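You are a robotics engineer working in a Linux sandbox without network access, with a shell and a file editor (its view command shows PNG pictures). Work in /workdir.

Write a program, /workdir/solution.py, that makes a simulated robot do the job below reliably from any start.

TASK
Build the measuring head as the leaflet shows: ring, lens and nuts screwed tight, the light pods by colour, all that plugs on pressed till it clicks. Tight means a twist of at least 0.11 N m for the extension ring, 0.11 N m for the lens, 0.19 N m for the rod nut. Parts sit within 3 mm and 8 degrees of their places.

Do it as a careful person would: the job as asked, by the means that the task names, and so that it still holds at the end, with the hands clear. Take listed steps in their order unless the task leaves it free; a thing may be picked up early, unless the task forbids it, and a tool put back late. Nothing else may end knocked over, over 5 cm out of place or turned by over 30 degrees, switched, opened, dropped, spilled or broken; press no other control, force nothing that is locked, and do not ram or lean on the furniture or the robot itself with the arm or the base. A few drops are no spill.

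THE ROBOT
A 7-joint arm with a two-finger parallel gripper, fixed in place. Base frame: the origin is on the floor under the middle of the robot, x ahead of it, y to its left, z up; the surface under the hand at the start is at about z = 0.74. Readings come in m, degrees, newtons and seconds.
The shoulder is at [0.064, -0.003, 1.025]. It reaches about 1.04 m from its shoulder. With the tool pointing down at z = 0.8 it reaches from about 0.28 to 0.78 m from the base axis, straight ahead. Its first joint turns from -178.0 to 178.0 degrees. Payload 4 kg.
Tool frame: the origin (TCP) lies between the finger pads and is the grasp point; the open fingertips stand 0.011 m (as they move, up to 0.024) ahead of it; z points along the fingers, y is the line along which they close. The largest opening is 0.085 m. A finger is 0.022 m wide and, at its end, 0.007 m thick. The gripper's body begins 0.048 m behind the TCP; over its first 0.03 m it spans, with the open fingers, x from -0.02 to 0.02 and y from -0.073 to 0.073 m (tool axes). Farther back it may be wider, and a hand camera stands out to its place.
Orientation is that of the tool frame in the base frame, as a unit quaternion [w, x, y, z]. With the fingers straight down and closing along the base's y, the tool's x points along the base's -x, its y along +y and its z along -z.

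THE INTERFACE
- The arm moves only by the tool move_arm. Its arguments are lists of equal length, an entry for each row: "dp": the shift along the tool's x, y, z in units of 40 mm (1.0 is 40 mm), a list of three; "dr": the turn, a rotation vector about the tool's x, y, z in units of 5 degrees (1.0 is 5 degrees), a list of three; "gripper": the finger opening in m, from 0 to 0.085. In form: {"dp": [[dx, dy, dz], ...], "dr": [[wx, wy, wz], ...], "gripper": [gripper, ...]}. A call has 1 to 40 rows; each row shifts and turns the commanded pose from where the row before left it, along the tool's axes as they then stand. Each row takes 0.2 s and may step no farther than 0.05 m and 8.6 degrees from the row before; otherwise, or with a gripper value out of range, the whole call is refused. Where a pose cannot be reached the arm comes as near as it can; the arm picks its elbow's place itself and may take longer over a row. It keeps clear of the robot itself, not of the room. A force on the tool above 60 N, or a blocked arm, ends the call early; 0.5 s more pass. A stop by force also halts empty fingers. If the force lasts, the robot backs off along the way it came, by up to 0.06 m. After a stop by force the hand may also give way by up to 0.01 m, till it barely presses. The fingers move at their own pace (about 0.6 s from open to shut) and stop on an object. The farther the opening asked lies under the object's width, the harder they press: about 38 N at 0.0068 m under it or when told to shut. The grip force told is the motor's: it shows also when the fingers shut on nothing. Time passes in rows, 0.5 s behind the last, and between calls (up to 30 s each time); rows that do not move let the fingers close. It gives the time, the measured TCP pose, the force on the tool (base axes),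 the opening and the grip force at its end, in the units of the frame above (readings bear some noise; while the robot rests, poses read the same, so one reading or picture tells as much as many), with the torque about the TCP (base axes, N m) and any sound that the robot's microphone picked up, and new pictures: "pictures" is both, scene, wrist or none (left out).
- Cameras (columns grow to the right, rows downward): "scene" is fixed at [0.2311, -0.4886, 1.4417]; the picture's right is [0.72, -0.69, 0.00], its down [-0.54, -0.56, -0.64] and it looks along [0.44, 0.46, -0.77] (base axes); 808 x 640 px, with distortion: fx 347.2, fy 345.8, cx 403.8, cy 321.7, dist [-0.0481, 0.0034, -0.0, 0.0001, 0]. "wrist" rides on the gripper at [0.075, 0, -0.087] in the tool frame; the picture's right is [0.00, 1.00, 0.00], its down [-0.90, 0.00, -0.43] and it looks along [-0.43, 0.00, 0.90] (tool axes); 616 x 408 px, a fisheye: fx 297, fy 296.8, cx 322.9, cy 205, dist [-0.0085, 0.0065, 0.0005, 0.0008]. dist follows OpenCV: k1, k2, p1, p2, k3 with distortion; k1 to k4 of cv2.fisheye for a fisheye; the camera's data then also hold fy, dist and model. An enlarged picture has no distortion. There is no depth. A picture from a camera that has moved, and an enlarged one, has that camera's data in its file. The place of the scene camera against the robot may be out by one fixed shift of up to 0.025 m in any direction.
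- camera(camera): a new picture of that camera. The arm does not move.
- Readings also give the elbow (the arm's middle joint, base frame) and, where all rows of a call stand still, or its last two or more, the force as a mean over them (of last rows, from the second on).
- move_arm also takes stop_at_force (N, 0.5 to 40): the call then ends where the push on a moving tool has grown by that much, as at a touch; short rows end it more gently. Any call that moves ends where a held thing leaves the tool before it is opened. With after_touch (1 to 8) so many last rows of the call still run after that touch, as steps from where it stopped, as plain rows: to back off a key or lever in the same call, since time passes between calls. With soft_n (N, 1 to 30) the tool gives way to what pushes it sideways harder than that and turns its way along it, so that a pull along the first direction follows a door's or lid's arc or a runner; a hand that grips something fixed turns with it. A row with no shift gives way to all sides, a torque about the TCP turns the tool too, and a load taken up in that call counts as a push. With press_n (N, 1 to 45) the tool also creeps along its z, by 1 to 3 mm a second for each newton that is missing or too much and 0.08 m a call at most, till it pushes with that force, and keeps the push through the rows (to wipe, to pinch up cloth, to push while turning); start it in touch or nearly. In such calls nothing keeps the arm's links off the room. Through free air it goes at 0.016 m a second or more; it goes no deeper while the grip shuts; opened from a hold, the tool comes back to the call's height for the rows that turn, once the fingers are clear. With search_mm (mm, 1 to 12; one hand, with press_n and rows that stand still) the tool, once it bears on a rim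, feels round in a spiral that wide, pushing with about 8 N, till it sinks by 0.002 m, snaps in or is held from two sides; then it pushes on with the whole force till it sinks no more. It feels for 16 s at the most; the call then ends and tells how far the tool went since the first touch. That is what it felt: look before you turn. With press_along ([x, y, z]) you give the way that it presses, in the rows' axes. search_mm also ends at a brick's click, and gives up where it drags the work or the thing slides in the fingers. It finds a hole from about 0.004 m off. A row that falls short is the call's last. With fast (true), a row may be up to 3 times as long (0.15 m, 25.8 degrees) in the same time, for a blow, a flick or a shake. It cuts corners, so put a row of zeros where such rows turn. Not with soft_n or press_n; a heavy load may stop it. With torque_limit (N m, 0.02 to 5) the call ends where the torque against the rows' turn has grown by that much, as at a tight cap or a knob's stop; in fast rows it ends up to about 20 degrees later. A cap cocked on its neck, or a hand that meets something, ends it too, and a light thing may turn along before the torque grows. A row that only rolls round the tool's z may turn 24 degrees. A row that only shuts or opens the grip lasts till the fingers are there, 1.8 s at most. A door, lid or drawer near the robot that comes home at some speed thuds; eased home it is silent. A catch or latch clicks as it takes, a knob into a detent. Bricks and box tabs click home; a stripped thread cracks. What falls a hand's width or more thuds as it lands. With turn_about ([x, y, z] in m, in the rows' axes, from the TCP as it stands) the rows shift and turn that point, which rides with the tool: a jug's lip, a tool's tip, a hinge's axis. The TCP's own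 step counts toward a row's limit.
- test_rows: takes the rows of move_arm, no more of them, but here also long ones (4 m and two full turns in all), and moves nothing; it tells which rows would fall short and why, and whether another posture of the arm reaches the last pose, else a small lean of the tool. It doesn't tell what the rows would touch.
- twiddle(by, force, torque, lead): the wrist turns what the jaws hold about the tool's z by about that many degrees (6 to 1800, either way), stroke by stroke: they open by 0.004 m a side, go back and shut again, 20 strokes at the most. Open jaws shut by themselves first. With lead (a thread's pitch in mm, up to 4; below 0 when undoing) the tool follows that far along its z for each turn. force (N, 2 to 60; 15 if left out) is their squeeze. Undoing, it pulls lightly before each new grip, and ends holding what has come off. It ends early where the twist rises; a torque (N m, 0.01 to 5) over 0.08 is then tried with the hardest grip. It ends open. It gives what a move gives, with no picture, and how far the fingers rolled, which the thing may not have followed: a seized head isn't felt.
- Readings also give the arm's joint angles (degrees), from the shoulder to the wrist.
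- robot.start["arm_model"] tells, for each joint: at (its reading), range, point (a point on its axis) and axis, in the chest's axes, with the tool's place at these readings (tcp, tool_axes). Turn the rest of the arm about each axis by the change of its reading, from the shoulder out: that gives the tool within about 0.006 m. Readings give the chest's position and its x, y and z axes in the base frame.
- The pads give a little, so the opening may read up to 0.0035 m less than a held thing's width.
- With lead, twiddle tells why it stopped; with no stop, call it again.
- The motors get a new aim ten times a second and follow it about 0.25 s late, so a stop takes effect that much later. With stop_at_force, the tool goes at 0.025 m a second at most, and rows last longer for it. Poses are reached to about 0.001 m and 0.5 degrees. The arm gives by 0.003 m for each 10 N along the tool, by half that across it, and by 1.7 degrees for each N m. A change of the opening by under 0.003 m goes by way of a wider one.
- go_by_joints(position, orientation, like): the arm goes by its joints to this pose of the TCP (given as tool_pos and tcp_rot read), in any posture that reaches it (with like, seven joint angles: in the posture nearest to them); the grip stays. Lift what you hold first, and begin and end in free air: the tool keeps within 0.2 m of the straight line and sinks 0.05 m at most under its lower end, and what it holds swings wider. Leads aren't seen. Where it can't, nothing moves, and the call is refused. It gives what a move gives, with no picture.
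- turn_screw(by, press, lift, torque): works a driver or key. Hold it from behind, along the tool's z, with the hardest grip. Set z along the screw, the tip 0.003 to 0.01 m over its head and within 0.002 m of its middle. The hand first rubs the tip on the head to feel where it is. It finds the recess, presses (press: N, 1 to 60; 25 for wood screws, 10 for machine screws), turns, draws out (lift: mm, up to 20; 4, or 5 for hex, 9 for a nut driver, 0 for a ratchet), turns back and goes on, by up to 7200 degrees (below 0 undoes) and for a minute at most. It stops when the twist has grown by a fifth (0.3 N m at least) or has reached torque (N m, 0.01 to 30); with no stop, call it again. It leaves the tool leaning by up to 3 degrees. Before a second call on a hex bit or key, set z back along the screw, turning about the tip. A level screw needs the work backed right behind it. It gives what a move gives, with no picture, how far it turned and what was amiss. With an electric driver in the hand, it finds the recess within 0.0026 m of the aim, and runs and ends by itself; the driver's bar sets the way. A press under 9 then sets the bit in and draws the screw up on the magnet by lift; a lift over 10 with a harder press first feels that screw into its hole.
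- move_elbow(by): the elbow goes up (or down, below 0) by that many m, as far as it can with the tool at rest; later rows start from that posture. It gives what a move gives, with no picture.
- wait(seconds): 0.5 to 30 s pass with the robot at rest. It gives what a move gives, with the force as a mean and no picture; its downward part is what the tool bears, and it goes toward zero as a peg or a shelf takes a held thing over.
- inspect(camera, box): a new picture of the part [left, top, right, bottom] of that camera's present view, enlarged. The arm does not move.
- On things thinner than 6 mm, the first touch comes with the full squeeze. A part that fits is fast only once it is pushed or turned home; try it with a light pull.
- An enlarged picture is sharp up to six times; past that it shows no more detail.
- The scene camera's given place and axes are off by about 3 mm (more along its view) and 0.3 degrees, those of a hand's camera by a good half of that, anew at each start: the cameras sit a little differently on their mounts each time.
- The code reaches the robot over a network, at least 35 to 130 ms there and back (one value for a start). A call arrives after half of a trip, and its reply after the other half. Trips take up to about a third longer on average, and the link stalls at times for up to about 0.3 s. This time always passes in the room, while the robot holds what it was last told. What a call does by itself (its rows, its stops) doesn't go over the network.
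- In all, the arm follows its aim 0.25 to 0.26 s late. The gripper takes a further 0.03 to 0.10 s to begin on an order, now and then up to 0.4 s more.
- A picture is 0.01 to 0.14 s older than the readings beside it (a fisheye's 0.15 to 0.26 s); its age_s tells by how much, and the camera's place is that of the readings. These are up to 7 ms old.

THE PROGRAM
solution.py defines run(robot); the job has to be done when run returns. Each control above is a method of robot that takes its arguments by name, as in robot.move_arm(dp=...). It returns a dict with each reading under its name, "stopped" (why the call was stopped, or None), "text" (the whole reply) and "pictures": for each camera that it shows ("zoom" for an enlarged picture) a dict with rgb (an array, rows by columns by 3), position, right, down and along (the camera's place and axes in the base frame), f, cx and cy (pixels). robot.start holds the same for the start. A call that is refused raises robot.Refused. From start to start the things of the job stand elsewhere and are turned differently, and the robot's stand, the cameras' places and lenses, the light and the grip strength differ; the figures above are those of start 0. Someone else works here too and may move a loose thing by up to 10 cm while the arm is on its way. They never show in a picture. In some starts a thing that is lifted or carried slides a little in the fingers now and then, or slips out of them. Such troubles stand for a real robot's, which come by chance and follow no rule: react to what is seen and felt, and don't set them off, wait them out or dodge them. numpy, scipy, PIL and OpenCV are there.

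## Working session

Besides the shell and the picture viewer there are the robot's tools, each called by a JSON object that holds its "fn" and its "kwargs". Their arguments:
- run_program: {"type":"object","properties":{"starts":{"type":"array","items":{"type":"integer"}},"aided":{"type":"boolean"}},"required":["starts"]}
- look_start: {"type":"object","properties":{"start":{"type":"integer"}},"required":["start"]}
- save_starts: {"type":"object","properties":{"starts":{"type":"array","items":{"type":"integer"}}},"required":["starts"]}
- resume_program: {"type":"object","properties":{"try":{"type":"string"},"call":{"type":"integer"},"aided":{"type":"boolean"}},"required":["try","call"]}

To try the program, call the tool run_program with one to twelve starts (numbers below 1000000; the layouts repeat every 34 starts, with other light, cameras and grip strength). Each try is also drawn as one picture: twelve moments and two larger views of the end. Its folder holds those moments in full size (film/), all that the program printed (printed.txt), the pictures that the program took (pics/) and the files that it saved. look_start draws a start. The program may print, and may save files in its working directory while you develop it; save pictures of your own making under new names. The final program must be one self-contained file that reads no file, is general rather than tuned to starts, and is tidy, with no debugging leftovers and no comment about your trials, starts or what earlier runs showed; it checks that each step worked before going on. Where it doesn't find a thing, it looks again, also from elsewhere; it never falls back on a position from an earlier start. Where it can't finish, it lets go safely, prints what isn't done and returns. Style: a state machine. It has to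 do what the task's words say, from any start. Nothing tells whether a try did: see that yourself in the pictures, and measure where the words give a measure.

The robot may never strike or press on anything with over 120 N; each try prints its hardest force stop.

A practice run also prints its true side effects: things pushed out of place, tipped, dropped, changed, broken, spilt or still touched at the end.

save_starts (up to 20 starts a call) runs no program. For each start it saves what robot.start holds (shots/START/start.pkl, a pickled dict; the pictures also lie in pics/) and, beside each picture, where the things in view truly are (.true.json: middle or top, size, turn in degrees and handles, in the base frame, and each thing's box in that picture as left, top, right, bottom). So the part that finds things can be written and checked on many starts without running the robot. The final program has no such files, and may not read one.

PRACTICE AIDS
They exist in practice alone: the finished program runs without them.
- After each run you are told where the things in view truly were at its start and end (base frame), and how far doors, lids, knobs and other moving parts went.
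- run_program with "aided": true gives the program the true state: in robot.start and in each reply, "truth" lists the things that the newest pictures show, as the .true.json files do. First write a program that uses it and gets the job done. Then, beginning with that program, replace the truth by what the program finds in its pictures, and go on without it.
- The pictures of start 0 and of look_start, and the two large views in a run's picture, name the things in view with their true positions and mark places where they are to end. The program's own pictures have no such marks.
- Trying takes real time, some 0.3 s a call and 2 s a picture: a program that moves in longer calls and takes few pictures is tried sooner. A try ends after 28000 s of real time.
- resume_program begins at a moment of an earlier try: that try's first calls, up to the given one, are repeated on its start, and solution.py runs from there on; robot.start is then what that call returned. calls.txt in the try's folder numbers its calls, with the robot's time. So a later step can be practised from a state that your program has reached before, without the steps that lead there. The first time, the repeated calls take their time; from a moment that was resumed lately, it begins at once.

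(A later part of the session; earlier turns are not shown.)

```bash
cd /workdir; cat src/f_arm.py src/g_bench.py
```

```text
# ---------------------------------------------------------------- moving the arm

class Stopped(Exception):
    """A move that was meant to be free ended early."""


def between(start, end, share):
    pose = start @ turn(*share * rotation_vector(inverse(start) @ end))
    pose[:3, 3] = start[:3, 3] + share * (end[:3, 3] - start[:3, 3])
    return pose


def apart(one, other):
    """The distance and the angle between two poses."""
    change = inverse(one) @ other
    return np.linalg.norm(change[:3, 3]), np.linalg.norm(rotation_vector(change))


def curve(*stations):
    """Poses, each a row's step from the last, through stations given in polar form."""
    poses = []
    for start, end in zip(stations, stations[1:]):
        change = np.subtract(end, start)
        length = np.linalg.norm([np.radians(change[0]) * max(start[1], end[1]), *change[1:3]])
        count = int(np.ceil(max(length / 40, (abs(change[0] + change[3]) + np.linalg.norm(change[4:])) / 8)))
        poses += [within_reach(from_polar(*(start + change * (k + 1) / count))) for k in range(count)]
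    return poses


class Arm:
    """Moves to poses in the base frame, and takes pictures of given places."""

    def __init__(self, robot):
        self.robot = robot
        self.lens = robot.start["pictures"].get("wrist") or robot.camera(camera="wrist")["pictures"]["wrist"]
        self.mount_error = np.zeros(6)
        self.camera_offsets = []
        self.grip = 1000 * min(robot.start["width"], 0.085)
        self.clicked = False
        self.note(robot.start)

    def note(self, reply):
        """Takes in a reply. Tells why the call was stopped, or None."""
        w, x, y, z = reply["tcp_rot"]
        self.pose = shift(*np.asarray(reply["tool_pos"]) * 1000)
        self.pose[:3, :3] = Rotation.from_quat([x, y, z, w]).as_matrix()
        self.width, self.squeeze, self.joints = 1000 * reply["width"], reply["gripper_force"], reply["joint angles"]
        self.clicked |= any(sound in str(reply.get("heard")) for sound in ("snap", "click"))
        return reply["stopped"]

    @property
    def station(self):
        """The pose in polar form, with the roll counted the way that the wrist has turned."""
        station = polar(self.pose)
        station[3] = self.joints[6] + wrap(station[3] - self.joints[6])
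        return station

    def move(self, *waypoints, step=45.0, rest=0, **options):
        """Goes through the waypoints on straight lines. Tells why it was stopped, or None."""
        poses = [self.pose]
        for goal in waypoints:
            start = poses[-1]
            count = int(np.ceil(max(*np.divide(apart(start, goal), (step, 8.4)), 1e-9)))
            poses += [between(start, goal, (k + 1) / count) for k in range(count)]
        moves = [inverse(a) @ b for a, b in zip(poses, poses[1:])] + [np.eye(4)] * rest
        for first in range(0, len(moves), 40):
            rows = moves[first:first + 40]
            stopped = self.note(self.robot.move_arm(
                dp=[np.round(row[:3, 3] / 40, 7).tolist() for row in rows],
                dr=[np.round(rotation_vector(row) / 5, 7).tolist() for row in rows],
                gripper=[float(self.grip) / 1000] * len(rows), **options))
            if stopped:
                return stopped
        return None

    def go(self, *waypoints, **options):
        """A move that has to run to its end."""
        stopped = self.move(*waypoints, **options)
        if stopped:
            raise Stopped(stopped)

    def settle(self, goal, within, degrees=1.0):
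        """Corrects what the readings show to be left of the way to a pose in free air."""
        for _ in range(6):
            left, angle = apart(self.pose, goal)
            if gap(self.pose, goal) < within and left < within + 0.7 and angle < degrees:
                break
            self.go(between(self.pose, goal, 0.7 if left < 3 else 0.9), rest=1)

    def lower(self, goal, rest=0):
        """Goes down slowly, and no farther than to a light touch."""
        self.go(goal, step=20, rest=rest, stop_at_force=6)

    def press(self, force, rows=5, **options):
        """Pushes straight down with this force, or pulls up if it is below 0."""
        way = -np.sign(force) * self.pose[2, :3]
        return self.move(rest=rows, press_n=abs(float(force)), press_along=way.tolist(), **options)

        self.grip = float(np.clip(opening, 0, WIDEST))
        self.move(rest=1)

    def twiddle(self, by, torque, lead):
        stopped = self.note(self.robot.twiddle(by=by, force=15, torque=torque, lead=lead))
        self.grip = min(self.width, WIDEST) if self.squeeze < 3 else 0.0
        return stopped

    def unfold(self):
        """Rises clear of the bench and brings the elbow up."""
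        angle, away, z = polar(self.pose)[:3]
        self.go(within_reach(shift(z=max(0.0, 1110 - z)) @ self.pose))
        for away, roll in ((420, 90), (300, 90), (300, 0), (420, -90)):
            if self.joints[1] > -10 and abs(self.joints[2]) < 75:
                break
            goal = from_polar(angle, away, 1110, roll)
            x, y, z, w = Rotation.from_matrix(goal[:3, :3]).as_quat().tolist()
            try:
                self.note(self.robot.go_by_joints(position=(goal[:3, 3] / 1000).tolist(), orientation=[w, x, y, z],
                                                  like=[float(angle), 10, 0, 85, 0, 85, roll]))
            except self.robot.Refused:
                self.go(*curve(self.station, polar(goal)))

    def look(self, point, size):
        """An enlarged picture that takes in about this many mm round a point."""
        seen = apply(inverse(self.pose @ MOUNT), point)
        aside = np.hypot(*seen[:2]) + 1e-9
        angle = np.arctan2(aside, seen[2])
        bent = angle * np.polyval([*self.lens["dist"][::-1], 1.0], angle ** 2)
        middle = np.array([self.lens["cx"], self.lens["cy"]]) + self.lens["f"] * bent * seen[:2] / aside
        half = max(45.0, self.lens["f"] * np.arctan2(size / 2, np.linalg.norm(seen)))
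        limit = np.array(self.lens["rgb"].shape[1::-1])
        middle = np.clip(middle, 10, limit - 10)
        box = [*np.maximum(middle - half, 0), *np.minimum(middle + half, limit)]
        picture = self.robot.inspect(camera="wrist", box=[int(v) for v in box])["pictures"]["zoom"]
        camera = camera_pose(picture)
        self.camera_offsets.append((camera @ inverse(MOUNT) - self.pose)[:3, 3])
        return View(picture, shift(*-np.median(self.camera_offsets, 0)) @ camera, self.width, self.mount_error)


# ---------------------------------------------------------------- what is known of the bench

class Bench:
    """Where the fixtures and the parts are."""
    SEARCH_ORDER = ("bridge", "camera", "lens", "filter", "driver", "nut", "ring", "laser", "red pod", "green pod",
                    "blue pod", "white pod", "tube")

    def __init__(self, plate, tint):
        self.plate, self.tint = plate, tint
        self.leaflet = self.rack = self.held = None
        self.loose, self.mounted, self.last_seen = [], [], {}
        self.refuted = []  # the kinds and points at which a close look has shown nothing
        self.fallen = set()  # the kinds of which a part has left the fingers and may lie anyhow

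    def fixtures(self):
        known = [(PLATE, self.plate), (RACK, self.rack), *((t.part.shape, t.pose) for t in self.mounted)]
        if self.leaflet is not None:
            known.append(((LEAFLET,), self.leaflet @ LEAFLET_LEAN))
        return [(shape, pose) for shape, pose in known if pose is not None]

    def supports(self):
        """The flat tops that parts can rest on, from the highest down, each with its pose."""
        tops = [(t.part.body, t.pose) for t in self.mounted if t.kind == "bridge"]
        tops += [(PLATE_SLAB[0], self.plate), (RACK_SLAB[0], self.rack), (BENCH, self.plate)]
        return [(top, pose) for top, pose in tops if pose is not None]

    def admits(self, points):
        """Which points lie over the bench, but not under the leaflet."""
        return (over(BENCH, self.plate, points) < -12) & (over(LEAFLET_STAND, self.leaflet, points) > 4)

    def missing(self):
        """The kinds of which not all parts are accounted for."""
        kinds = [t.kind for t in self.loose + self.mounted + [self.held] if t]
        return [kind for kind, part in PARTS.items() if kinds.count(kind) < part.count]

    def shade(self, view):
        """Notes in a view what the fixtures hide."""
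        for shape, pose in self.fixtures():
            view.blind(shape, pose, 6.0 if LEAFLET in shape else 1.0)
        return view

    def prepare(self, view):
        """Makes a view ready for finding loose parts in it."""
        view.maps = colour_maps(self.shade(view), self.tint)
        if self.held:
            view.blind(self.held.part.shape, self.held.pose, 2.0)
        return view

    def footholds(self, kind, view):
        """The points on the supports near which the view has the colour of this kind."""
        part = PARTS[kind]
        supports = [(top, pose) for top, pose in self.supports()[-1 if kind == "bridge" else 0:] if top.colour != part.key]

        def admits(pixels):
            return np.any([view.open_to(pixels, pose[2, 3] + top.z1 + 3, lambda points: over(top, pose, points) < margin)
                           for top, pose in supports for margin in [-12 if top is BENCH else 3]], 0)

        for pixel in spots(view, part.key, bounds(part.shape).width, 0.1, admits):
            for top, pose in supports:
                level = pose[2, 3] + top.z1
                point = np.array([*view.on_level(pixel, level + min(middle_of(part.shape)[2], 20))[:2], level])
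                if over(top, pose, point) < 8:
                    yield point
                if over(top, pose, point) < -8:
                    break

    def search_rack(self, views):
        """Finds the rack and the tubes on it, by which it is told from other grey slabs."""
        for rack in find_racks(views, self.admits) if self.rack is None else [self.rack]:
            tubes = racked_tubes(rack, views)
            if tubes:
                self.rack = rack
                self.adopt(tubes, 0.42, [self.shade(view) for view in views])
                break

    def candidates(self, kind, views, rests):
        """The things of this kind that the views may show, at rest in one of these ways."""
        things = [thing for view in views for point in self.footholds(kind, view)
                  for thing in guesses(kind, point, view, rests)]
        for (top, pose), view in product(self.supports(), views) if kind in self.fallen else ():
            if top.colour == PARTS[kind].key and view.inside(view.project(apply(pose, top.skin(30)))).mean() > 0.1:
                things += outlined(kind, top, pose, view, rests)
        return things

    def search(self, views):
        """Looks for the missing parts in these views: first for plain upright ones, then for all.

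        Spare finds are kept too, till a nearer look tells which are true."""
        if "tube" in self.missing():
            self.search_rack(views)
        found = []
        for least, count in ((0.42, 1), (0.25, 4)):
            for kind in self.SEARCH_ORDER:
                if kind in self.missing():
                    things = self.candidates(kind, views, rests_of(PARTS[kind])[:count])
                    self.adopt(things, least, views)
                    found += things
        self.adopt(found, 0.45, views, spare=True)

    def identify(self, kind, point, views):
        """Takes the pose that views from several sides bear out best for a part near a point, if there is one."""
        part, found = PARTS[kind], [(0.0, 0.0, None)]
        plain = self.candidates(kind, views, rests_of(part))
        plain += racked_tubes(self.rack, views) if kind == "tube" and self.rack is not None else []
        fits = [(1.0, *measure_resting(thing, *views)) for thing in plain
                if np.linalg.norm(thing.middle - point) < 30 + radius_of(part.shape)]
        for weight, pose, share in fits + [(0.9, *trial) for trial in tumbled(part, point, views, self.supports())]:
            sunk = -min(top.distance(apply(inverse(at) @ pose, skin_of(part.shape))).min() for top, at in self.supports())
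            if sunk < 2.5 and self.admits(apply(pose, middle_of(part.shape))):
                colour = np.mean([best_by_colour(part.shape, pose, view, 0)[0] for view in views])
                found.append((weight * share * max(colour, 0.65 * (part.key == "grey")), share, pose))
        merit, share, pose = max(found, key=lambda trial: trial[0])
        if share > 0.48 and merit > 0.35:
            self.loose.append(Thing(kind, pose, examined=True))
        else:
            self.refuted.append((kind, point))

    def lead(self, kind, view):
        """The point where the view has most of this kind's colour that nothing known accounts for, or None."""
        part = PARTS[kind]
        known = self.fixtures() + [(thing.part.shape, thing.pose) for thing in self.loose]

        def admits(pixels):
            alike = [view.cast([solid for solid in shape if solid.colour in (part.key, "")], pose, pixels, 2.0)[1]
                     for shape, pose in known]
            past_hand = lookup(view.cover, pixels / view.COARSE) > 160
            return (np.max(alike, 0) < 0) & past_hand & self.admits(view.on_level(pixels, TABLE))

        for pixel in spots(view, part.key, bounds(part.shape).width, 0.15, admits):
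            depth = min(lookup(view.cover, pixel / view.COARSE), view.depth(view.on_level(pixel, TABLE)))
            point = view.eye + view.rays(pixel) * (depth - 12)
            if not self.is_refuted(kind, point):
                return point
        return None

    def is_refuted(self, kind, point):
        return any(np.linalg.norm(point - place) < 20 for other, place in self.refuted if other == kind)

    def has_room(self, thing):
        """Whether a thing can be there: on the bench, and neither in another one nor on a fitting or a seat's ring."""
        foot = np.array([*thing.middle[:2], lowest(thing.part.shape, thing.pose)])
        fittings = [(solid, self.plate) for solid in PLATE_TABS + PLATE_FITTINGS]
        fittings += [(Disc(8, 9, 16, "", x, y), t.pose) for t in self.mounted if t.kind == "bridge" for x, y in POD_PINS]
        return (self.admits(foot) and not any(overlap(thing, other) for other in self.loose + self.mounted)
                and all(solid.distance(apply(inverse(pose), foot + [0, 0, 2])) > 2 for solid, pose in fittings))

    def adopt(self, things, least, views, spare=False):
        """Takes the best of these things: as many as are missing, or with spare all that have room."""
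        for thing in sorted(things, key=lambda thing: -thing.score):
            wanted = spare or thing.kind in self.missing()
            if wanted and thing.score > least and not self.is_refuted(thing.kind, thing.middle) and self.has_room(thing):
                self.loose.append(thing)
                for view in views:
                    view.blind(thing.part.shape, thing.pose, 2.5)

    def forget(self, thing):
        self.loose.remove(thing)
        self.last_seen[thing.kind] = thing.middle

    def refresh(self, view):
        """Checks the loose parts that a view shows, and looks for those that are missing."""
        self.prepare(view)
        for thing in sorted(self.loose, key=lambda thing: view.depth(thing.middle)):
            shape = thing.part.shape
            if view.shows(apply(thing.pose, skin_of(shape))).mean() > 0.9 and view.scale(thing.middle) > 1:
                pose = snap(shape, thing.pose, view, 4.5, 5 if thing.has_yaw else 0)
                thing.score = max(judged(thing.kind, pose, view).score, edge_score(shape, pose, view) - 0.15)
                if thing.score < 0.22:
                    self.forget(thing)
                    continue
                thing.pose = pose
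            view.blind(shape, thing.pose, 2.0)
        self.search([view])
```

```bash
cd /workdir; cat src/h_plan.py; cat devlog.py; cat mock.py
```

```text
# ---------------------------------------------------------------- planning grasps and ways

GAP = 4.5  # between each open pad and the part
PLAY = 9.0  # that shut fingers go before they meet the thing that they shove
TILTS = (0, 10, 15, 20, 25, 30, 37, 45, 53, 60)
OFF_CENTRE = (0, 4, 7, 10, 14, 18)  # how far a part in a tight place may sit from the pads' middle


@lru_cache(maxsize=1)
def leaflet_skin():
    """Points round the leaflet, with a margin, and under its side edges, where its stand is."""
    sheet = apply(LEAFLET_LEAN, bounds((LEAFLET,), 7.0).skin(11))
    sides = sheet[np.abs(sheet[:, 0]) > LEAFLET.length / 2]
    return np.vstack([sheet] + [sides - [0, 0, drop] for drop in range(15, 260, 15)])


class Room:
    """What the hand and its load have to keep clear of."""

    def __init__(self, bench, without=(), slack=0.0):
        self.plate, self.slack = bench.plate, slack
        known = [(shape, pose) for shape, pose in bench.fixtures() if LEAFLET not in shape]
        known += [(t.part.shape, t.pose) for t in bench.loose if t not in without]
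        known += [((replace(t.part.body, z0=-70),), t.pose) for t in bench.mounted if t.kind == "bridge"]
        points = np.vstack([apply(bench.leaflet, leaflet_skin())] + [apply(pose, skin_of(shape)) for shape, pose in known])
        self.points = points[points[:, 2] > TABLE + 1.5]

    def clearance(self, shape, pose, most):
        """The distance of a shape from all things and from the wall, up to the most that matters."""
        box = apply(pose, bounds(shape).corners())
        points = self.points[((self.points > box.min(0) - most) & (self.points < box.max(0) + most)).all(1)]
        points = apply(inverse(pose), points)
        wall = WALL - apply(inverse(self.plate) @ pose, corners_of(shape))[:, 1].max()
        return min([most, wall] + [solid.distance(points).min() for solid in solids(shape) if len(points)])

    def is_free(self, tool, carried, margin):
        """Whether the shapes that go with the tool are well above the table and clear of all things."""
        return all(lowest(shape, tool @ held) > TABLE + 56 + margin and self.clearance(shape, tool @ held, margin) >= margin
                   for shape, held in carried)

    def way_up(self, tool, carried, least=0):
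        """Poses from the tool's straight up to where it is free to travel."""
        poses = [tool]
        for lift in range(10, 400, 10):
            if lift > least and self.is_free(poses[-1], carried, 22):
                break
            poses.append(within_reach(shift(z=lift) @ tool))
        return poses

    def route(self, start, goal, carried, extra=0.0):
        """The lowest free way from a station to a pose, both in free air."""
        end = polar(goal)
        for z in [*np.arange(max(start[2], end[2]) + extra, 1110, 30), max(start[2], 1110)]:
            for most in (1000, 620, 500, 400):
                stations = [np.array([at[0], min(at[1], away), z, *at[3:]])
                            for at, away in ((start, 1000), (start, most), (end, most), (end, 1000))]
                if all(self.is_free(pose, carried, 16) for pose in curve(*stations)):
                    return curve(start, *stations, end)
        return curve(start, *stations, end)

    def hand_cost(self, tool, opening, lift):
        """How awkward a pose is for the hand, which comes down to it from this high. Infinite if it cannot."""
        shape = hand_shape(round(opening))
        if (not reachable(tool) or not reachable(shift(z=lift) @ tool) or lowest(shape[4:], tool) < TABLE + 6 - 3 * self.slack
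                or self.clearance(shape, tool, 2) < 1.8 - self.slack):
            return np.inf
        return abs(polar(tool)[3]) / 60 - self.clearance(shape, shift(z=6) @ tool, 9)

    def free_spots(self, shape, near, lane=()):
        """Roomy points on the table, some near the robot and some farther out, to set a part down on."""
        grid = apply(self.plate, [[x, y, 0] for x in range(-520, 521, 20) for y in range(-200, 301, 20)])
        away = np.hypot(*(grid - SHOULDER)[:, :2].T)
        space = cKDTree(np.vstack([self.points, *lane])[:, :2]).query(grid[:, :2])[0] - radius_of(shape)
        fine = (away > 340) & (away < 640) & (space > 20) & (over(BENCH, self.plate, grid) < -radius_of(shape) - 45)
        merit = np.minimum(space, 65) - 0.04 * np.linalg.norm(grid - near, axis=1) - 0.1 * np.abs(away - 480)
        found = []
        for point in grid[fine][np.argsort(-merit[fine])]:
            alike = [other for other in found if (radius(other) > 540) == (radius(point) > 540)]
            if len(alike) < 3 and all(np.linalg.norm(point - other) > 60 for other in alike):
                found.append(point)
        return found


@dataclass
class Grasp:
    """How a thing is taken, and what for: to mount it, to stand or lay it on the table, or just to pluck it out."""
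    thing: Thing
    tool: np.ndarray
    held: np.ndarray  # the part's pose in the tool frame
    width: float
    opening: float
    purpose: str
    lane: tuple = ()  # points to keep away from when it is set down
    tries: int = 0  # how often it has been set onto its seat in this grasp


@dataclass
class Shove:
    """How a thing that cannot be taken where it is gets moved with the shut fingers."""
    thing: Thing
    tool: np.ndarray
    way: np.ndarray
    opening: float = 0.0


@lru_cache(maxsize=2000)
def pad_places(kind, axes, floors):
    """The part's width between the pads and, for each way off centre, its pose in the tool frame with most of the
    pads on it.

    axes is the part's rotation in the tool frame. floors holds pairs of an upward direction (tool x and z) and
    the height above the part's lowest point that the fingertips keep; the present one comes first."""
    body = PARTS[kind].body
    local = np.eye(4)
    local[:3, :3] = Rotation.from_matrix(np.reshape(axes, (3, 3))).as_matrix()
    local = local @ shift(z=-(body.z0 + body.z1) / 2)
    corners = apply(local, body.corners())
    width = np.ptp(corners[:, 1])
    across = np.cross([0, 1, 0], local[:3, 2])
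    half = 3.0 if isinstance(body, Disc) else np.ptp(corners @ across) / 2
    face = np.array([a * across + b * (body.z1 - body.z0) * local[:3, 2]
                     for a in np.linspace(-half, half, int(half / 2) + 4) for b in np.linspace(-0.48, 0.48, 12)])[:, ::2]
    tips = np.stack(np.meshgrid(np.arange(-30, 30.1), np.arange(-30, 30, 0.5)), -1).reshape(-1, 2)
    for up, floor in floors:
        foot = (apply(local, corners_of(PARTS[kind].shape))[:, ::2] @ up).min()
        tips = tips[tips @ up - 11 * abs(up[0]) >= foot + floor - 0.01]
    offsets = face - tips[:, None]
    covered = ramp(np.abs(offsets[..., 0]), 11, 9) * ramp(np.abs(offsets[..., 1] + 18.5), 18.5, 17.5)
    share = covered.mean(1)
    if width > WIDEST - 2 * GAP or share.max(initial=0) < 0.01:
        return width, {}
    level = np.array([floors[0][0][1], -floors[0][0][0]])
    centre = covered @ face / (covered.sum(1, keepdims=True) + 1e-9)
    merit = np.log(share + 1e-9) - 0.02 * np.abs(centre @ level) - 0.004 * np.abs(centre - tips)[:, 0] - 0.001 * tips[:, 1]
    best, places = merit.argmax(), {}
    for off in (side * size for size in OFF_CENTRE for side in (-1, 1)):
        fits = (np.abs((tips - tips[best]) @ level - off) < 0.6) & (share > 0.55 * share[best])
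        if fits.any():
            x, z = tips[fits][merit[fits].argmax()]
            places[off] = shift(-x, 0, fingertip(width) - z) @ local
    return width, places


def closing_yaws(thing, plate):
    """The tool's yaws at which the pads close on the sides of a thing."""
    axes = thing.pose[:3, :3].T
    if thing.part.period:
        ways = [np.cross(axis, [0, 0, 1]) for axis in axes[:2] if abs(axis[2]) < np.abs(axes[:2, 2]).min() + 0.05]
    elif abs(axes[2, 2]) < 0.997:
        ways = axes[2:]
    else:
        return yaw_of(plate) + np.arange(0, 360, 15)
    return [np.degrees(np.arctan2(way[1], way[0])) + side for way in ways for side in (0, 180)]


def squared(thing, closing):
    """The pose that a thing takes between pads that close along this direction."""
    middle = shift(*middle_of(thing.part.shape))
    centre = thing.pose @ middle
    if not thing.part.period:
        centre = centre @ turn(z=np.degrees(np.arctan2(-closing @ centre[:3, 0], closing @ centre[:3, 1])))
    way = closing @ centre[:3, :3]
    return centre @ turn(*np.degrees(np.cross(np.round(way), way))) @ inverse(middle)


def grasps(thing, purpose, yaws, tilt, off):
    """The grasps at these yaws, so tilted and so far off centre, that can serve the purpose."""
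    part = thing.part
    for yaw in yaws:
        turned = turn(z=yaw) @ DOWN @ turn(y=tilt)
        pose = squared(thing, turned[:3, 1])
        axes = turned[:3, :3].T @ pose[:3, :3]
        up, floor = axes[::2, 2], 2.5 if thing.lying else part.floor
        if purpose == "lay":
            up, floor = np.array([up[1], -up[0]]) * np.sign(up[0] + 1e-9), 2.5
        if -up[1] > np.cos(np.radians(tilt_allowed(part, purpose) + 1)):
            floors = tuple((tuple(np.round(u, 3)), f) for u, f in ((turned[2, :3:2], min(part.floor, 2.5)), (up, floor)))
            width, places = pad_places(thing.kind, tuple(np.round(axes, 3).flat), floors)
            for held in (places[side] for side in {off, -off} & set(places)):
                yield Grasp(thing, pose @ inverse(held), held, width, width + 2 * GAP, purpose)


def tilt_allowed(part, purpose):
    return {"slide": 26, "plug": 3, "screw": 1}[part.joint] if purpose == "mount" else 60


def goals_for(part, purpose, seat, spots):
    """The poses in which a part may be put down, in groups by preference."""
    if purpose == "mount":
        return [[seat @ turn(z=yaw) for yaw in range(0, 360, part.period or 15)]]
    if purpose == "stand":
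        return [[standing(*spot, yaw) for yaw in range(0, 360, 20)] for spot in spots]
    return [[resting(part.shape, ON_END @ turn(z=spin), azimuth(spot) + side, spot)
             for side in (-90, 90) for spin in range(0, 360, 90)] for spot in spots]


def best_goal(room, grasp, goals):
    """The goal at which the hand has most room, or None. A part is laid only where it can be stood up next."""
    part = grasp.thing.part
    lift = part.entry + 40 if grasp.purpose == "mount" else 90
    for group in goals:
        tools = [(goal @ inverse(grasp.held), goal) for goal in group]
        costs = [(room.hand_cost(tool, grasp.opening, lift), goal) for tool, goal in tools
                 if tilt_of(tool) < tilt_allowed(part, grasp.purpose) + 2 and abs(tool[2, 1]) < 0.2]
        for cost, goal in sorted(costs, key=lambda pair: pair[0])[:2]:
            if np.isfinite(cost) and (grasp.purpose != "lay" or aside_grasp(room, Thing(grasp.thing.kind, goal), ["stand"])):
                return goal
    return None


def best_grasp(room, thing, purpose, goals=None):
    """The plainest grasp that has room, both where the thing is and at one of the goals. Else None."""
    yaws = closing_yaws(thing, room.plate)
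    plainest = 45 if thing.lying == (purpose != "lay") and lean_of(thing.pose) > 45 else 0
    heavy = thing.kind == "bridge" and not plainest
    styles = [(size, off) for size in TILTS for off in OFF_CENTRE
              if not (heavy and size > 25) and not (off and (heavy or purpose == "mount"))]
    placeable = {}
    for size, off in sorted(styles, key=lambda style: abs(style[0] - plainest) + 2.2 * style[1]):
        options = [(room.hand_cost(grasp.tool, grasp.opening, 90), grasp)
                   for tilt in {size, -size} for grasp in grasps(thing, purpose, yaws, tilt, off)]
        for cost, grasp in sorted(options, key=lambda pair: pair[0]):
            key = np.round(grasp.held, 2).tobytes()
            if np.isfinite(cost) and key not in placeable:
                placeable[key] = goals is None or best_goal(room, grasp, goals) is not None
            if np.isfinite(cost) and placeable[key]:
                return grasp
    return None


def aside_grasp(room, thing, purposes=("stand", "lay"), lane=()):
    """A grasp that brings a thing to a free spot: upright, or else a step nearer to that. Else None."""
    spots = room.free_spots(thing.part.shape, thing.middle, lane)
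    for purpose in purposes[:2 if lean_of(thing.pose) > 45 else 1]:
        grasp = best_grasp(room, thing, purpose, goals_for(thing.part, purpose, None, spots))
        if grasp:
            return replace(grasp, lane=lane)
    return None


def plan_aside(bench, things, lane=()):
    """A grasp that brings the first possible of these things to a free spot."""
    return next(filter(None, (aside_grasp(Room(bench, [thing]), thing, lane=lane) for thing in things)), None)


def plucks(thing):
    """Grasps, each with its cost, that may turn a thing a little as the pads close, or that hold only some of it."""
    body = thing.part.body
    skin, centre = apply(thing.pose, skin_of(thing.part.shape, 2.0)), apply(thing.pose, middle_of((body,)))
    for yaw in range(0, 360, 10):
        closing = heading(yaw + 90)
        way = np.abs(closing @ thing.pose[:3, :3])
        skew = np.degrees(np.arccos(way.max() if thing.part.period else max(way[2], np.hypot(*way[:2]) - 1e-9)))
        pose = squared(thing, closing)
        sides = apply(pose, skin_of((body,), 2.0))
        aside = np.abs((sides - sides.mean(0)) @ closing)
        sides, width = sides[aside > aside.max() - 0.4], np.ptp(sides @ closing)
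        for tilt, off, rise in product(range(-45, 46, 15), range(-12, 13, 6), range(-12, 25, 3)) if skew < 28 else ():
            tip = shift(*centre + off * heading(yaw) + [0, 0, rise]) @ turn(z=yaw) @ DOWN @ turn(y=tilt)
            touched, between = ((points - tip[:3, 3]) @ tip[:3, :3] for points in (sides, skin))
            share = np.mean((np.abs(touched[:, 0]) < 10) & (np.abs(touched[:, 2] + 19) < 17))
            between = between[(np.abs(between[:, 0]) < 14) & (between[:, 2] < 3), 1]
            if share > min(0.2, 6 / radius_of(thing.part.shape)) and np.ptp(between) < WIDEST - 6:
                tool = tip @ shift(0, (between.min() + between.max()) / 2, -fingertip(width))
                yield (skew / 25 + abs(tilt) / 60 + abs(off) / 30 - np.log(share),
                       Grasp(thing, tool, inverse(tool) @ pose, width, np.ptp(between) + 6, "pluck"))


def plan_pluck(bench, things):
    """Any grasp that gets one of these things out of a tight place, however it then hangs in the fingers."""
    room = Room(bench)
    for thing in things:
        others = Room(bench, [thing])
        for _, grasp in sorted(plucks(thing), key=lambda pair: pair[0]):
            shut = hand_shape(round(grasp.width))
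            if (lowest(shut, grasp.tool) > TABLE + 1.5 and others.clearance(shut, grasp.tool, 1) > 0.5
                    and np.isfinite(room.hand_cost(grasp.tool, grasp.opening, 90))):
                return grasp
    return None


def in_the_way(bench, shape, poses, margin, but):
    """The loose things, but for one, that are near a shape at any of these poses."""
    def distance(thing, pose):
        points = apply(inverse(pose) @ thing.pose, skin_of(thing.part.shape))
        return min(solid.distance(points).min() for solid in solids(shape))
    return [thing for thing in bench.loose if thing is not but and min(distance(thing, pose) for pose in poses) < margin]


def make_room(bench, grasp):
    """A grasp that takes away one of the loose things that are in the way of another grasp."""
    shape = hand_shape(round(grasp.opening))
    blockers = in_the_way(bench, shape, [grasp.tool], 3, grasp.thing)
    return plan_aside(bench, blockers, (apply(grasp.tool, corners_of(shape)),))


def shoving_tools(thing, angle):
    """Poses for the shut fingers to move a thing towards this angle: in the bridge's middle hole, or behind a part."""
    if thing.kind == "bridge":
        low = shift(*thing.pose[:3, 3] + 3 * heading(angle) + [0, 0, 2.5]) @ turn(z=angle + 180) @ DOWN
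        return [low @ turn(y=tilt) @ shift(11, 0, -fingertip(0)) for tilt in TILTS[:-1]]
    skin = apply(thing.pose, skin_of(thing.part.shape))
    behind = thing.middle + heading(angle) * ((skin - thing.middle) @ heading(angle)).min()
    behind[2] = skin[:, 2].min() + 3
    return [shift(*behind - heading(angle) * (PLAY + (7 if side % 180 else 11)) + [0, 0, 11 * abs(np.sin(np.radians(tilt)))])
            @ turn(z=angle + side) @ DOWN @ turn(y=tilt) @ shift(z=-fingertip(0))
            for tilt in (0, 15, -15, 30, -30) for side in (90, 270, 0, 180)]


def shoving_lanes(bench, thing, angles):
    """The straight ways to where a thing could be taken: each with its cost, angle, poses and loose things in the way."""
    shape, fixed = thing.part.shape, Room(bench, bench.loose)
    least = fixed.clearance(shape, thing.pose, 10) - 1.0
    pitch = 15 if thing.kind == "bridge" else 8
    level = standing(*thing.pose[:2, 3], lowest(shape, thing.pose), yaw_of(thing.pose))
    settling = inverse(thing.pose) @ level if lean_of(thing.pose) < 45 else np.eye(4)
    for angle in angles:
        poses = [thing.pose]
        while len(poses) < 1.6 * pitch:
            poses.append(shift(*pitch * heading(angle)) @ poses[-1])
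            if fixed.clearance(shape, poses[-1], 10) < least or not bench.admits(apply(poses[-1], corners_of(shape))).all():
                break
            if len(poses) > 3 and any_grasp(fixed, replace(thing, pose=poses[-3] @ settling)):
                blockers = in_the_way(bench, shape, poses[1:], 10, thing)
                yield len(blockers) + len(poses) / 20, angle, poses, blockers
                break


def plan_shove(bench, thing):
    """Moves a thing to where it can be taken, if possible towards the robot; first clears the lane."""
    room = Room(bench, [thing])
    for swerves in (np.arange(-60, 61, 15), np.arange(75, 286, 15)):
        for _, angle, poses, blockers in sorted(shoving_lanes(bench, thing, azimuth(thing.middle) + 180 + swerves)):
            if blockers:
                task = plan_aside(bench, blockers, tuple(apply(pose, skin_of(thing.part.shape)) for pose in poses))
            else:
                way = (poses[-1] - poses[0])[:3, 3] + PLAY * heading(angle)
                task = next((Shove(thing, tool, way) for tool in shoving_tools(thing, angle) if all(
                    np.isfinite(room.hand_cost(shift(*k * way) @ tool, 0, 70)) for k in np.linspace(0, 1, 5))), None)
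            if task:
                return task
    return None


def any_grasp(room, thing):
    """A grasp of use for a thing, wherever it may go next. Else None."""
    if lean_of(thing.pose) < 45:
        return best_grasp(room, thing, "mount" if thing.kind == "bridge" else "stand")
    return best_grasp(room, thing, "stand") or best_grasp(room, thing, "lay")


def next_task(bench, kind, seat):
    """What to take hold of next to get a part of this kind onto its seat. None if nothing helps."""
    things = sorted((thing for thing in bench.loose if thing.kind == kind), key=lambda thing: gap(thing.pose, seat))
    if not things:
        return None
    strays = [t for t in bench.loose if t is not things[0] and over(PLATE_SLAB[0], bench.plate, t.middle) < 0]
    task = plan_aside(bench, strays) or plan_pluck(bench, strays)
    for thing in things:
        task = task or best_grasp(Room(bench, [thing]), thing, "mount", goals_for(thing.part, "mount", seat, ()))
    if task:
        return task
    fixed, seated = Room(bench, bench.loose), Thing(kind, seat)
    if not best_grasp(Room(bench, things[:1]), seated, "mount"):
        grasp = best_grasp(fixed, seated, "mount")
        return grasp and make_room(bench, grasp)
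    task = plan_aside(bench, things)
    for thing in things:
        grasp = None if task else any_grasp(fixed, thing)
        task = task or grasp and make_room(bench, grasp) or plan_pluck(bench, [thing]) or plan_shove(bench, thing)
    return task


# ================= DEV LOGGING (not part of the final program)
import time as _time, traceback as _tb
np.set_printoptions(suppress=True,precision=2,linewidth=220)
_L=open('log.txt','w'); _J=[None]; _N={'calls':0,'pics':0,'t':0.0,'truth':[]}
def log(*a): print('%5.0f c%-4d'%(_N['t'],_N['calls']),*a,file=_L,flush=True)
_NAMES={'camera':'camera','extension ring':'ring','lens':'lens','filter':'filter','line laser':'laser','light driver':'driver','spacer tube':'tube','rod nut':'nut','light pod':'pod','light bridge':'bridge'}
def _true(kind,point):
    c=[t for t in _N['truth'] if _NAMES.get(t['name'])==kind.split()[-1]]
    if not c: return ''
    t=min(c,key=lambda t:np.linalg.norm(np.array(t['centre'])*1000-point))
    return 'TRUE-EST %s tilt %s yaw %s'%(np.round(np.array(t['centre'])*1000-point,1),t['tilt'],t['yaw'])
_DROP=[0.0]; _RNG=np.random.default_rng(); _DONE=set(); _REC=[]
import pickle as _pk
def _inject(f,k):
    j=_J[0]
    if j.bench and j.bench.held and 'press_n' not in k and k['gripper'][0]==0 and len(j.bench.mounted) not in _DONE:
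        for i,p in enumerate(k['dp']):
            dt=max(0.2,np.linalg.norm(p)*40/25 if 'stop_at_force' in k else 0)
            near=gap(j.arm.pose@shift(*40*np.sum(k['dp'][:i+1],0)),j.steps[0][1])
            if _RNG.random()<dt*_DROP[0]*(12 if 12<near<110 else 1) and (i>1 or j.arm.pose[2,3]-j.task.tool[2,3]>12):
                _DONE.add(len(j.bench.mounted)); n=min(i+2,len(k['dp'])); w=min(0.085,(j.arm.width+9)/1000)
                f(**{**k,'dp':k['dp'][:n],'dr':k['dr'][:n],'gripper':[0.0]*i+[w]*(n-i)}); _N['calls']+=1
                r=dict(f(dp=[[0,0,0]],dr=[[0,0,0]],gripper=[0.0])); r['stopped']='INJECTED DROP'
                log('DROP',j.task.thing.kind,'at',(inverse(j.bench.plate)@shift(*np.array(r['tool_pos'])*1000))[:3,3].round())
                return r
    return f(**k)
def _truths(kind):
    b=_J[0].bench
    return [(np.round(apply(inverse(b.plate),np.array(t['centre'])*1000)).tolist(),t['tilt']) for t in _N['truth'] if _NAMES.get(t['name'])==kind.split()[-1]]
_look=Arm.look
def _look2(self,point,size):
    v=_look(self,point,size); j=_J[0]; b=j.bench
    if b: _REC.append(dict(pic=_N['pics'],call=_N['calls'],state=_N.get('state'),given=v.given,width=self.width,me=self.mount_error.copy(),point=point,sought=j.sought,truth=_N['truth'],plate=b.plate,tint=b.tint,leaflet=b.leaflet,rack=b.rack,
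        loose=[(t.kind,t.pose) for t in b.loose],mounted=[(t.kind,t.pose) for t in b.mounted],held=(b.held.kind,j.task.held,j.task.width) if b.held else None,goal=j.goal,kind=j.task.thing.kind if j.task else None))
    if b and _N.get('state')=='search': log('    truth pic%d'%_N['pics'],j.sought,_truths(j.sought))
    return v
Arm.look=_look2
class _Spy:
    def __init__(s,r): s._r=r; s.start=r.start; s.Refused=r.Refused
    def __getattr__(s,n):
        f=getattr(s._r,n)
        def g(**k):
            try: r=_inject(f,k) if n=='move_arm' and _DROP[0] else f(**k)
            except s.Refused as e: log('REFUSED',n,e); raise
            _N['calls']+=1; _N['t']=r.get('time',_N['t'])
            if r.get('truth'): _N['truth']=r['truth']
            if n=='inspect': _N['pics']+=1; return r
            o={a:b for a,b in k.items() if a not in('dp','dr','gripper','press_along','stop_at_force')}
            extra={a:b for a,b in r.items() if a not in ('text','time','tool_pos','tcp_rot','contact_force','wrist_torque','width','gripper_force','joint angles','elbow','chest position','chest axes','truth','pictures','arm_model',"joints allow a turn about the tool's z of",'stops so far','mean force') and b is not None}
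            if o or extra:
                j=_J[0]; d=''
                if j and j.goal is not None and j.task is not None:
                    d='off %s'%np.round(np.array(r['tool_pos'])*1000-(j.goal@inverse(j.task.held))[:3,3],1)
                log('   ',n,o,d,'F',r.get('mean force',r['contact_force']),'w %.1f'%(1000*r['width']),r['gripper_force'],extra or '')
            return r
        return g
def _wrap(name,show):
    f=globals()[name]
    def g(*a,**k):
        r=f(*a,**k)
        if _N.get('state')!='examine': log('   ',name,'pic%d'%_N['pics'],show(r,*a))
        return r
    globals()[name]=g
_wrap('calibrate',lambda r,p,v,m:(r[0][:3,3],round(yaw_of(r[0]),2),round(r[1],2),m))
_wrap('find_plate',lambda r,v:round(r[0],2)); _wrap('find_leaflet',lambda r,*a:round(r[0],2))
_wrap("measure_resting",lambda r,t,v,*o:'%s moved %s share %.2f %s'%(t.kind,(r[0]-t.pose)[:2,3],r[1],_true(t.kind,apply(r[0],middle_of(t.part.shape)))))
_wrap('measure_held',lambda r,s,h,v,w:'change %s turn %s share %.2f %s'%(apply(r[0],middle_of(s))-apply(h,middle_of(s)),rotation_vector(r[0]@inverse(h)),r[1],_true(_J[0].task.thing.kind,apply(v.tool@r[0],middle_of(s)))))
_wrap('measure_seated',lambda r,p,s,v:'off %s share %.2f %s'%((inverse(s)@r[0])[:3,3],r[1],_true(_J[0].task.thing.kind,apply(s,middle_of(p.shape)))))
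_wrap('pod_steps',lambda r,b,v:[(k,(inverse(b)@p)[:2,3].round()) for k,p in r])
def _method(cls,name,after):
    f=getattr(cls,name)
    def g(self,*a,**k):
        before=list(getattr(self,'loose',[])); r=f(self,*a,**k); after(self,before,*a); return r
    setattr(cls,name,g)
def _diff(b,before,*a):
    new=[t for t in b.loose if t not in before]; gone=[t for t in before if t not in b.loose]
    if new or gone: log('    pic%d'%_N['pics'],'new',[(t.kind,(inverse(b.plate)@t.pose)[:3,3].round().tolist(),round(lean_of(t.pose)),round(t.score,2)) for t in new],'gone',[(t.kind,round(t.score,2)) for t in gone],'missing',b.missing())
_method(Bench,'search',_diff)
def _ident(b,before,kind,point,views):
    new=[t for t in b.loose if t not in before]
    log('    identify pic%d'%_N['pics'],kind,'lead',apply(inverse(b.plate),point).round(),[(apply(inverse(b.plate),t.middle).round().tolist(),round(lean_of(t.pose)),_true(kind,t.middle)) for t in new] or ('REFUTED',_truths(kind)))
_method(Bench,'identify',_ident)
_f=Bench.forget
def _forget(b,t):
    if t.score<0.22: log('    FORGET pic%d'%_N['pics'],t.kind,round(t.score,2))
    _f(b,t)
Bench.forget=_forget
def _state(name):
    f=getattr(Job,name)
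    def g(self):
        t=self.task; d=''; _N['state']=name
        if name in('search','examine'): d=self.sought
        if name in("grasp","shove"): d='%s %s r%.0f az%.0f z%.0f roll%.0f tilt%.0f'%(t.thing.kind,getattr(t,'purpose','drag'),*polar(t.tool)[[1,0,2,3]],tilt_of(t.tool))
        if name in('insert','set_down'): d='%s roll%.0f tilt%.0f j%s'%(t.thing.kind,polar(self.arm.pose)[3],tilt_of(self.arm.pose),np.round(self.arm.joints).astype(int).tolist())
        if name not in('choose','approach','carry','screw','check') or self.effort>1: log(name.upper(),d,'e%d'%self.effort)
        try: return f(self)
        except Stopped as e: log('  STOPPED in',name,e,self.arm.pose[:3,3],self.arm.joints); raise
    g.__name__=name; setattr(Job,name,g)
for _n in 'survey take_stock choose search examine approach grasp draw_off shove carry set_down drop_off insert screw check push read_rings recover give_up finish'.split(): _state(_n)
def run(robot):
    t=_time.time(); _J[0]=Job(_Spy(robot))
    try: _J[0].run()
    except Exception: log(_tb.format_exc()); print('CRASH')
    _pk.dump(_REC,open('record.pkl','wb'))
    log('END real %.0f s cpu %.0f pics %d'%(_time.time()-t,_time.process_time(),_N['pics']))
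# kinematic smoke test of the state machine (vision stubbed)
import sys,pickle,os,numpy as np
os.makedirs('/tmp/mock',exist_ok=True); sys.path.insert(0,'/workdir'); os.chdir('/tmp/mock')
import solution as S
from solution import *
s=int(sys.argv[1]); PL=pickle.load(open('/workdir/plates.pkl','rb')); FX=pickle.load(open('/workdir/fix.pkl','rb'))
start=pickle.load(open(f'/workdir/shots/{s%34}/start.pkl','rb'))
class R:
    class Refused(Exception): pass
    def __init__(r):
        r.start=start; r.pose=Arm(r).pose; r.t=0; r.w=85; r.sq=0
    def reply(r,**k):
        x,y,z,w=Rotation.from_matrix(r.pose[:3,:3]).as_quat()
        return {'stopped':None,'time':r.t,'tool_pos':r.pose[:3,3]/1000,'tcp_rot':[w,x,y,z],'width':r.w/1000,'gripper_force':r.sq,'joint angles':[0,10,0,80,0,80,polar(r.pose)[3]],'contact_force':[0,0,0],**k}
    def move_arm(r,dp,dr,gripper,**o):
        import json; json.dumps([dp,dr,gripper,o]); J=S._J[0]; k={}
        assert len(dp)<=40
        for p,q in zip(dp,dr):
            assert np.linalg.norm(p)*40<=50 and np.linalg.norm(q)*5<=8.6
            r.pose=r.pose@nudge([*np.array(p)*40,*np.array(q)*5]); r.t+=max(0.2,np.linalg.norm(p)*40/25 if 'stop_at_force' in o else 0)
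        r.t+=0.6; g=gripper[-1]*1000
        r.w,r.sq=(J.task.width,37) if g==0 and isinstance(J.task,Grasp) else (g,0)
        if o.get('press_n',0)>2 and J.bench.held:
            r.pose[2,3]=(J.goal@inverse(J.task.held))[2,3]
            if o['press_n']>12 and (J.task.thing.kind!='camera'): k['heard']='snap'
        if o.get('press_n',0)>24 and not J.bench.held: k['heard']='snap'
        return r.reply(**k)
    def twiddle(r,**o):
        import json; json.dumps(o); r.w+=13; r.sq=0; r.t+=100; return r.reply(stopped='the twist rose to the torque')
    def inspect(r,camera,box):
        c=r.pose@MOUNT; return r.reply(pictures={'zoom':dict(rgb=np.full((60,60,3),99,np.uint8),f=60.,cx=30,cy=30,position=c[:3,3]/1000,right=c[:3,0],down=c[:3,1],along=c[:3,2])})
S.table_tint=lambda v:PL[s][1]; S.find_plate=lambda v:(1,PL[s][0]); S.find_leaflet=lambda v,p:(1,FX[s][0])
S.calibrate=lambda p,v,m:(p,1); S.measure_resting=lambda t,v:(t.pose,1); S.measure_held=lambda sh,h,v,w:(h,1); S.measure_seated=lambda p,s,v:(s,1)
S.pod_steps=lambda b,v:[(n+' pod',b@shift(x,y,10)) for n,(x,y) in zip(POD_COLOURS,POD_PINS)]
def search(b,v):
    if not b.loose and not b.mounted: b.rack=FX[s][1]; b.loose=[Thing(*t) for t in pickle.load(open(f'/workdir/b{s}.pkl','rb'))]
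Bench.search=search; Bench.refresh=lambda b,v:b.prepare(v)
S.run(R())
```

```bash
cd /workdir; cat src/d_vision.py
```

```text
# ---------------------------------------------------------------- pictures and edge fitting

def camera_pose(picture):
    pose = shift(*np.asarray(picture["position"]) * 1000)
    pose[:3, :3] = Rotation.from_matrix(np.stack([picture[k] for k in ("right", "down", "along")], 1)).as_matrix()
    return pose


class View:
    """An undistorted picture of the hand camera, with the camera's pose and what is known to block its sight."""
    COARSE = 3

    def __init__(self, picture, camera, opening, mount_error):
        self.rgb, self.f = picture["rgb"], picture["f"]
        self.middle = np.array([picture["cx"], picture["cy"]])
        self.given = camera
        self.pose = camera @ nudge(mount_error)
        self.tool = camera @ inverse(MOUNT)
        self.cover = np.full([size // self.COARSE + 1 for size in self.rgb.shape[:2]], np.inf)
        self.blind(hand_shape(opening)[:13], self.tool, 0.3)
        self.maps = None

    @property
    def eye(self):
        return self.pose[:3, 3]

    def project(self, points, pose=None):
        pose = self.pose if pose is None else pose
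        seen = (points - pose[:3, 3]) @ pose[:3, :3]
        return self.middle + self.f * seen[..., :2] / np.maximum(seen[..., 2:], 1.0)

    def rays(self, pixels):
        flat = (np.asarray(pixels, float) - self.middle) / self.f
        return np.concatenate([flat, np.ones(flat.shape[:-1] + (1,))], -1) @ self.pose[:3, :3].T

    def on_level(self, pixels, z):
        """Where the rays of these pixels meet the level z."""
        rays = self.rays(pixels)
        return self.eye + rays * (z - self.eye[2]) / np.minimum(rays[..., 2:], -1e-3)

    def depth(self, points):
        return (points - self.eye) @ self.pose[:3, 2]

    def inside(self, pixels, margin=3):
        return ((pixels >= margin) & (pixels <= np.array(self.rgb.shape[1::-1]) - 1 - margin)).all(-1)

    def cast(self, shape, pose, pixels, grow=0.0):
        """For each pixel the depth at which it meets the shape, and the number of the piece met (else -1)."""
        back = inverse(pose)
        eye, ways = apply(back, self.eye), self.rays(pixels) @ back[:3, :3].T
        depth, piece = np.full(ways.shape[:-1], np.inf), np.full(ways.shape[:-1], -1)
        for number, solid in enumerate(shape):
            enter, leave = solid.span(eye, ways, -grow - 0.01 * (number + 1))
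            nearer = (enter < leave) & (enter > 0) & (enter < depth)
            depth[nearer], piece[nearer] = enter[nearer], number
        return depth, piece

    def window(self, shape, pose, grow=0.0):
        """The corners of the picture's part that the shape takes up."""
        pixels = self.project(apply(pose, bounds(tuple(shape), grow).corners()))
        return pixels.min(0), pixels.max(0)

    def blind(self, shape, pose, grow=0.5):
        """Notes that the shape hides what is behind it."""
        for solid in solids(shape):
            low, high = (np.clip(corner / self.COARSE + k, 0, self.cover.shape[::-1]).astype(int)
                         for corner, k in zip(self.window([solid], pose, grow), (0, 2)))
            if (high > low).all():
                pixels = np.stack(np.meshgrid(*map(np.arange, low, high)), -1) * self.COARSE
                part = self.cover[low[1]:high[1], low[0]:high[0]]
                np.minimum(part, self.cast([solid], pose, pixels, grow)[0], out=part)

    def shows(self, points):
        """Which points lie in the picture with nothing known in front of them."""
        pixels = self.project(points)
        return self.inside(pixels) & (self.depth(points) < lookup(self.cover, pixels / self.COARSE))

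    def open_to(self, pixels, z, admits):
        """Which pixels look freely at admitted points of the level z."""
        points = self.on_level(pixels, z)
        return admits(points) & (self.depth(points) < lookup(self.cover, pixels / self.COARSE))

    def scale(self, point):
        """Pixels per mm at a point."""
        return self.f / max(20.0, self.depth(point))

    def slopes(self, blur):
        return gradient_products(self, 2 ** (round(2 * np.log2(max(blur, 1.0))) / 2))


@lru_cache(maxsize=6)
def smoothed(view, blur):
    """A view's picture, blurred, with its noise made about even over all brightnesses."""
    return cv2.GaussianBlur(np.sqrt(view.rgb.astype(np.float32) + 10), (0, 0), blur)


@lru_cache(maxsize=9)
def gradient_products(view, blur):
    """The products of the colour gradients (uu, uv, vv), scaled so that a step gives about its height."""
    du, dv = (cv2.Sobel(smoothed(view, blur), cv2.CV_32F, k, 1 - k, scale=np.hypot(blur, 1.2) / 3.2) for k in (1, 0))
    return np.stack([(a * b) @ np.ones(3, np.float32) for a, b in ((du, du), (du, dv), (dv, dv))], 2)


def facing_edges(shape, pose, view, count):
    """Points on the edges that face the camera, and their directions, in the shape's frame."""
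    eye = apply(inverse(pose), view.eye)
    points, ways = (np.vstack(found) for found in zip(*(s.edges(eye, count) for s in shape)))
    keep = ~hidden(points, eye, shape)
    return points[keep], ways[keep]


def visible_edges(shape, pose, view, count=40):
    """Those of the facing edges that the view shows."""
    points, ways = facing_edges(shape, pose, view, count)
    keep = view.shows(apply(pose, points))
    return points[keep], ways[keep]


def normals(view, points, ways):
    along = view.project(points + 0.1 * ways) - view.project(points)
    return along[..., ::-1] * [1, -1] / (np.linalg.norm(along, axis=-1, keepdims=True) + 1e-9)


def lookup(image, pixels):
    u, v = (np.clip(np.rint(pixels[..., k]), 0, image.shape[1 - k] - 1).astype(int) for k in (0, 1))
    return image[v, u]


def place(poses, points):
    """The points under each of many poses."""
    return points @ poses[:, :3, :3].transpose(0, 2, 1) + poses[:, None, :3, 3]


def edge_scores(view, slopes, poses, points, ways):
    """For each pose and point, from 0 to 1: how well the picture has an edge along that of the shape."""
    world = place(poses, points)
    across = normals(view, world, ways @ poses[:, :3, :3].transpose(0, 2, 1))
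    g = lookup(slopes, view.project(world))
    square = g[..., 0] * across[..., 0] ** 2 + 2 * g[..., 1] * across.prod(-1) + g[..., 2] * across[..., 1] ** 2
    strength = np.sqrt(np.maximum(square, 0))
    straight = square / (g[..., 0] + g[..., 2] + 1e-3)
    return straight ** 2 * strength / (strength + 1.5)


def steps_within(ranges, pitches):
    """A grid of small moves (three shifts, three turns), as poses."""
    axes = [np.linspace(-r, r, 2 * int(np.ceil(r / p)) + 1) if r else [0.0] for r, p in zip(ranges, pitches)]
    grid = np.stack(np.meshgrid(*axes, indexing="ij"), -1).reshape(-1, 6)
    poses = np.tile(np.eye(4), (len(grid), 1, 1))
    poses[:, :3, 3] = grid[:, :3]
    poses[:, :3, :3] = Rotation.from_rotvec(grid[:, 3:], degrees=True).as_matrix()
    return poses


def align(shape, pose, views, ranges, axes=None, pitch=0.5):
    """The pose within these ranges at which the shape's edges meet those of the pictures best.

    The moves are taken along the axes of the pose `axes` and about its origin."""
    axes = pose if axes is None else axes
    swing = np.degrees(pitch / max(radius_of(shape), 15)) * 1.5
    poses = axes @ steps_within(ranges, [pitch] * 3 + [swing] * 3) @ inverse(axes) @ pose
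    total = np.zeros(len(poses))
    for view in views:
        points, ways = visible_edges(shape, pose, view, 20)
        if len(points):
            slopes = view.slopes(0.5 * pitch * view.scale(pose[:3, 3]))
            total += np.concatenate([edge_scores(view, slopes, poses[k:k + 2000], points, ways).sum(1)
                                     for k in range(0, len(poses), 2000)])
    return poses[np.argmax(total)]


def nearest_edges(view, pixels, across, reach):
    """How far along each normal the clearest edge lies, and how much it counts."""
    steps = np.arange(-reach - 1, reach + 1.01, 0.5)
    grid = (pixels[:, None] + steps[:, None] * across[:, None]).astype(np.float32)
    profile = cv2.remap(smoothed(view, 1.1), grid[..., 0], grid[..., 1], cv2.INTER_LINEAR, borderMode=cv2.BORDER_REPLICATE)
    strength = np.linalg.norm(profile[:, 2:] - profile[:, :-2], axis=2)
    before, here, after = strength[:, :-2], strength[:, 1:-1], strength[:, 2:]
    merit = np.where((here >= before) & (here >= after), here, 0) * np.exp(-(steps[2:-2] / reach) ** 2)
    rows, best = np.arange(len(pixels)), merit.argmax(1)
    a, b, c = before[rows, best], here[rows, best], after[rows, best]
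    offset = steps[2:-2][best] + np.clip(0.25 * (a - c) / np.minimum(a - 2 * b + c, -1e-6), -0.5, 0.5)
    return offset, np.where(merit[rows, best] > 0, np.clip((b - 0.08) / 0.5, 0, 1), 0)


def fit(shape, pose, views, spread, axes=None, mount_error=None):
    """Refines a pose by the edges in the views. Gives the pose and the share of the edges that were found.

    spread holds how far each of the six moves (along `axes`) is expected to go. With mount_error, that
    array is refined as well, and the views are corrected by it."""
    axes = pose if axes is None else axes
    held = inverse(axes) @ pose
    spread = np.concatenate([spread, [0] * 6 if mount_error is None else [2, 2, 2, 0.3, 0.3, 0.3]]).astype(float)
    free = np.flatnonzero(spread)
    state = np.concatenate([np.zeros(6), np.zeros(6) if mount_error is None else mount_error])

    def seen(state, view, points):
        camera = view.pose if mount_error is None else view.given @ nudge(state[6:])
        return view.project(apply(axes @ nudge(state[:6]) @ held, points), camera)

    share = 0.0
    for reach_mm in (0.9, 0.7, 0.5, 0.4, 0.3, 0.3):
        slopes, offsets, weights, widths = [], [], [], []
        for view in views:
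            points, ways = visible_edges(shape, pose, view)
            if not len(points):
                continue
            pixels = seen(state, view, points)
            across = normals(view, apply(pose, points), ways @ pose[:3, :3].T)
            reach = max(2.0, round(2 * reach_mm * view.scale(pose[:3, 3])) / 2)
            offset, weight = nearest_edges(view, pixels, across, reach)
            slopes.append(np.stack([((seen(state + 1e-3 * np.eye(12)[k], view, points) - pixels) * across).sum(1) / 1e-3
                                    for k in free], 1))
            offsets.append(offset)
            weights.append(weight)
            widths.append(np.full(len(points), 0.4 * reach))
        if not slopes:
            return pose, 0.0
        slope, offset, weight, width = map(np.concatenate, (slopes, offsets, weights, widths))
        prior, step = np.diag(spread[free] ** -2.0), np.zeros(len(free))
        for _ in range(6):
            trust = weight / (1 + ((offset - slope @ step) / width) ** 2) / width ** 2 / 10
            step = np.linalg.solve(slope.T @ (slope * trust[:, None]) + prior,
                                   slope.T @ (trust * offset) - prior @ state[free])
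        state[free] += step
        pose = axes @ nudge(state[:6]) @ held
        share = float(np.mean((weight > 0.1) & (np.abs(offset - slope @ step) < 1.5 * width)))
        if mount_error is not None:
            mount_error[:] = state[6:]
            for view in views:
                view.pose = view.given @ nudge(mount_error)
    return pose, share
```

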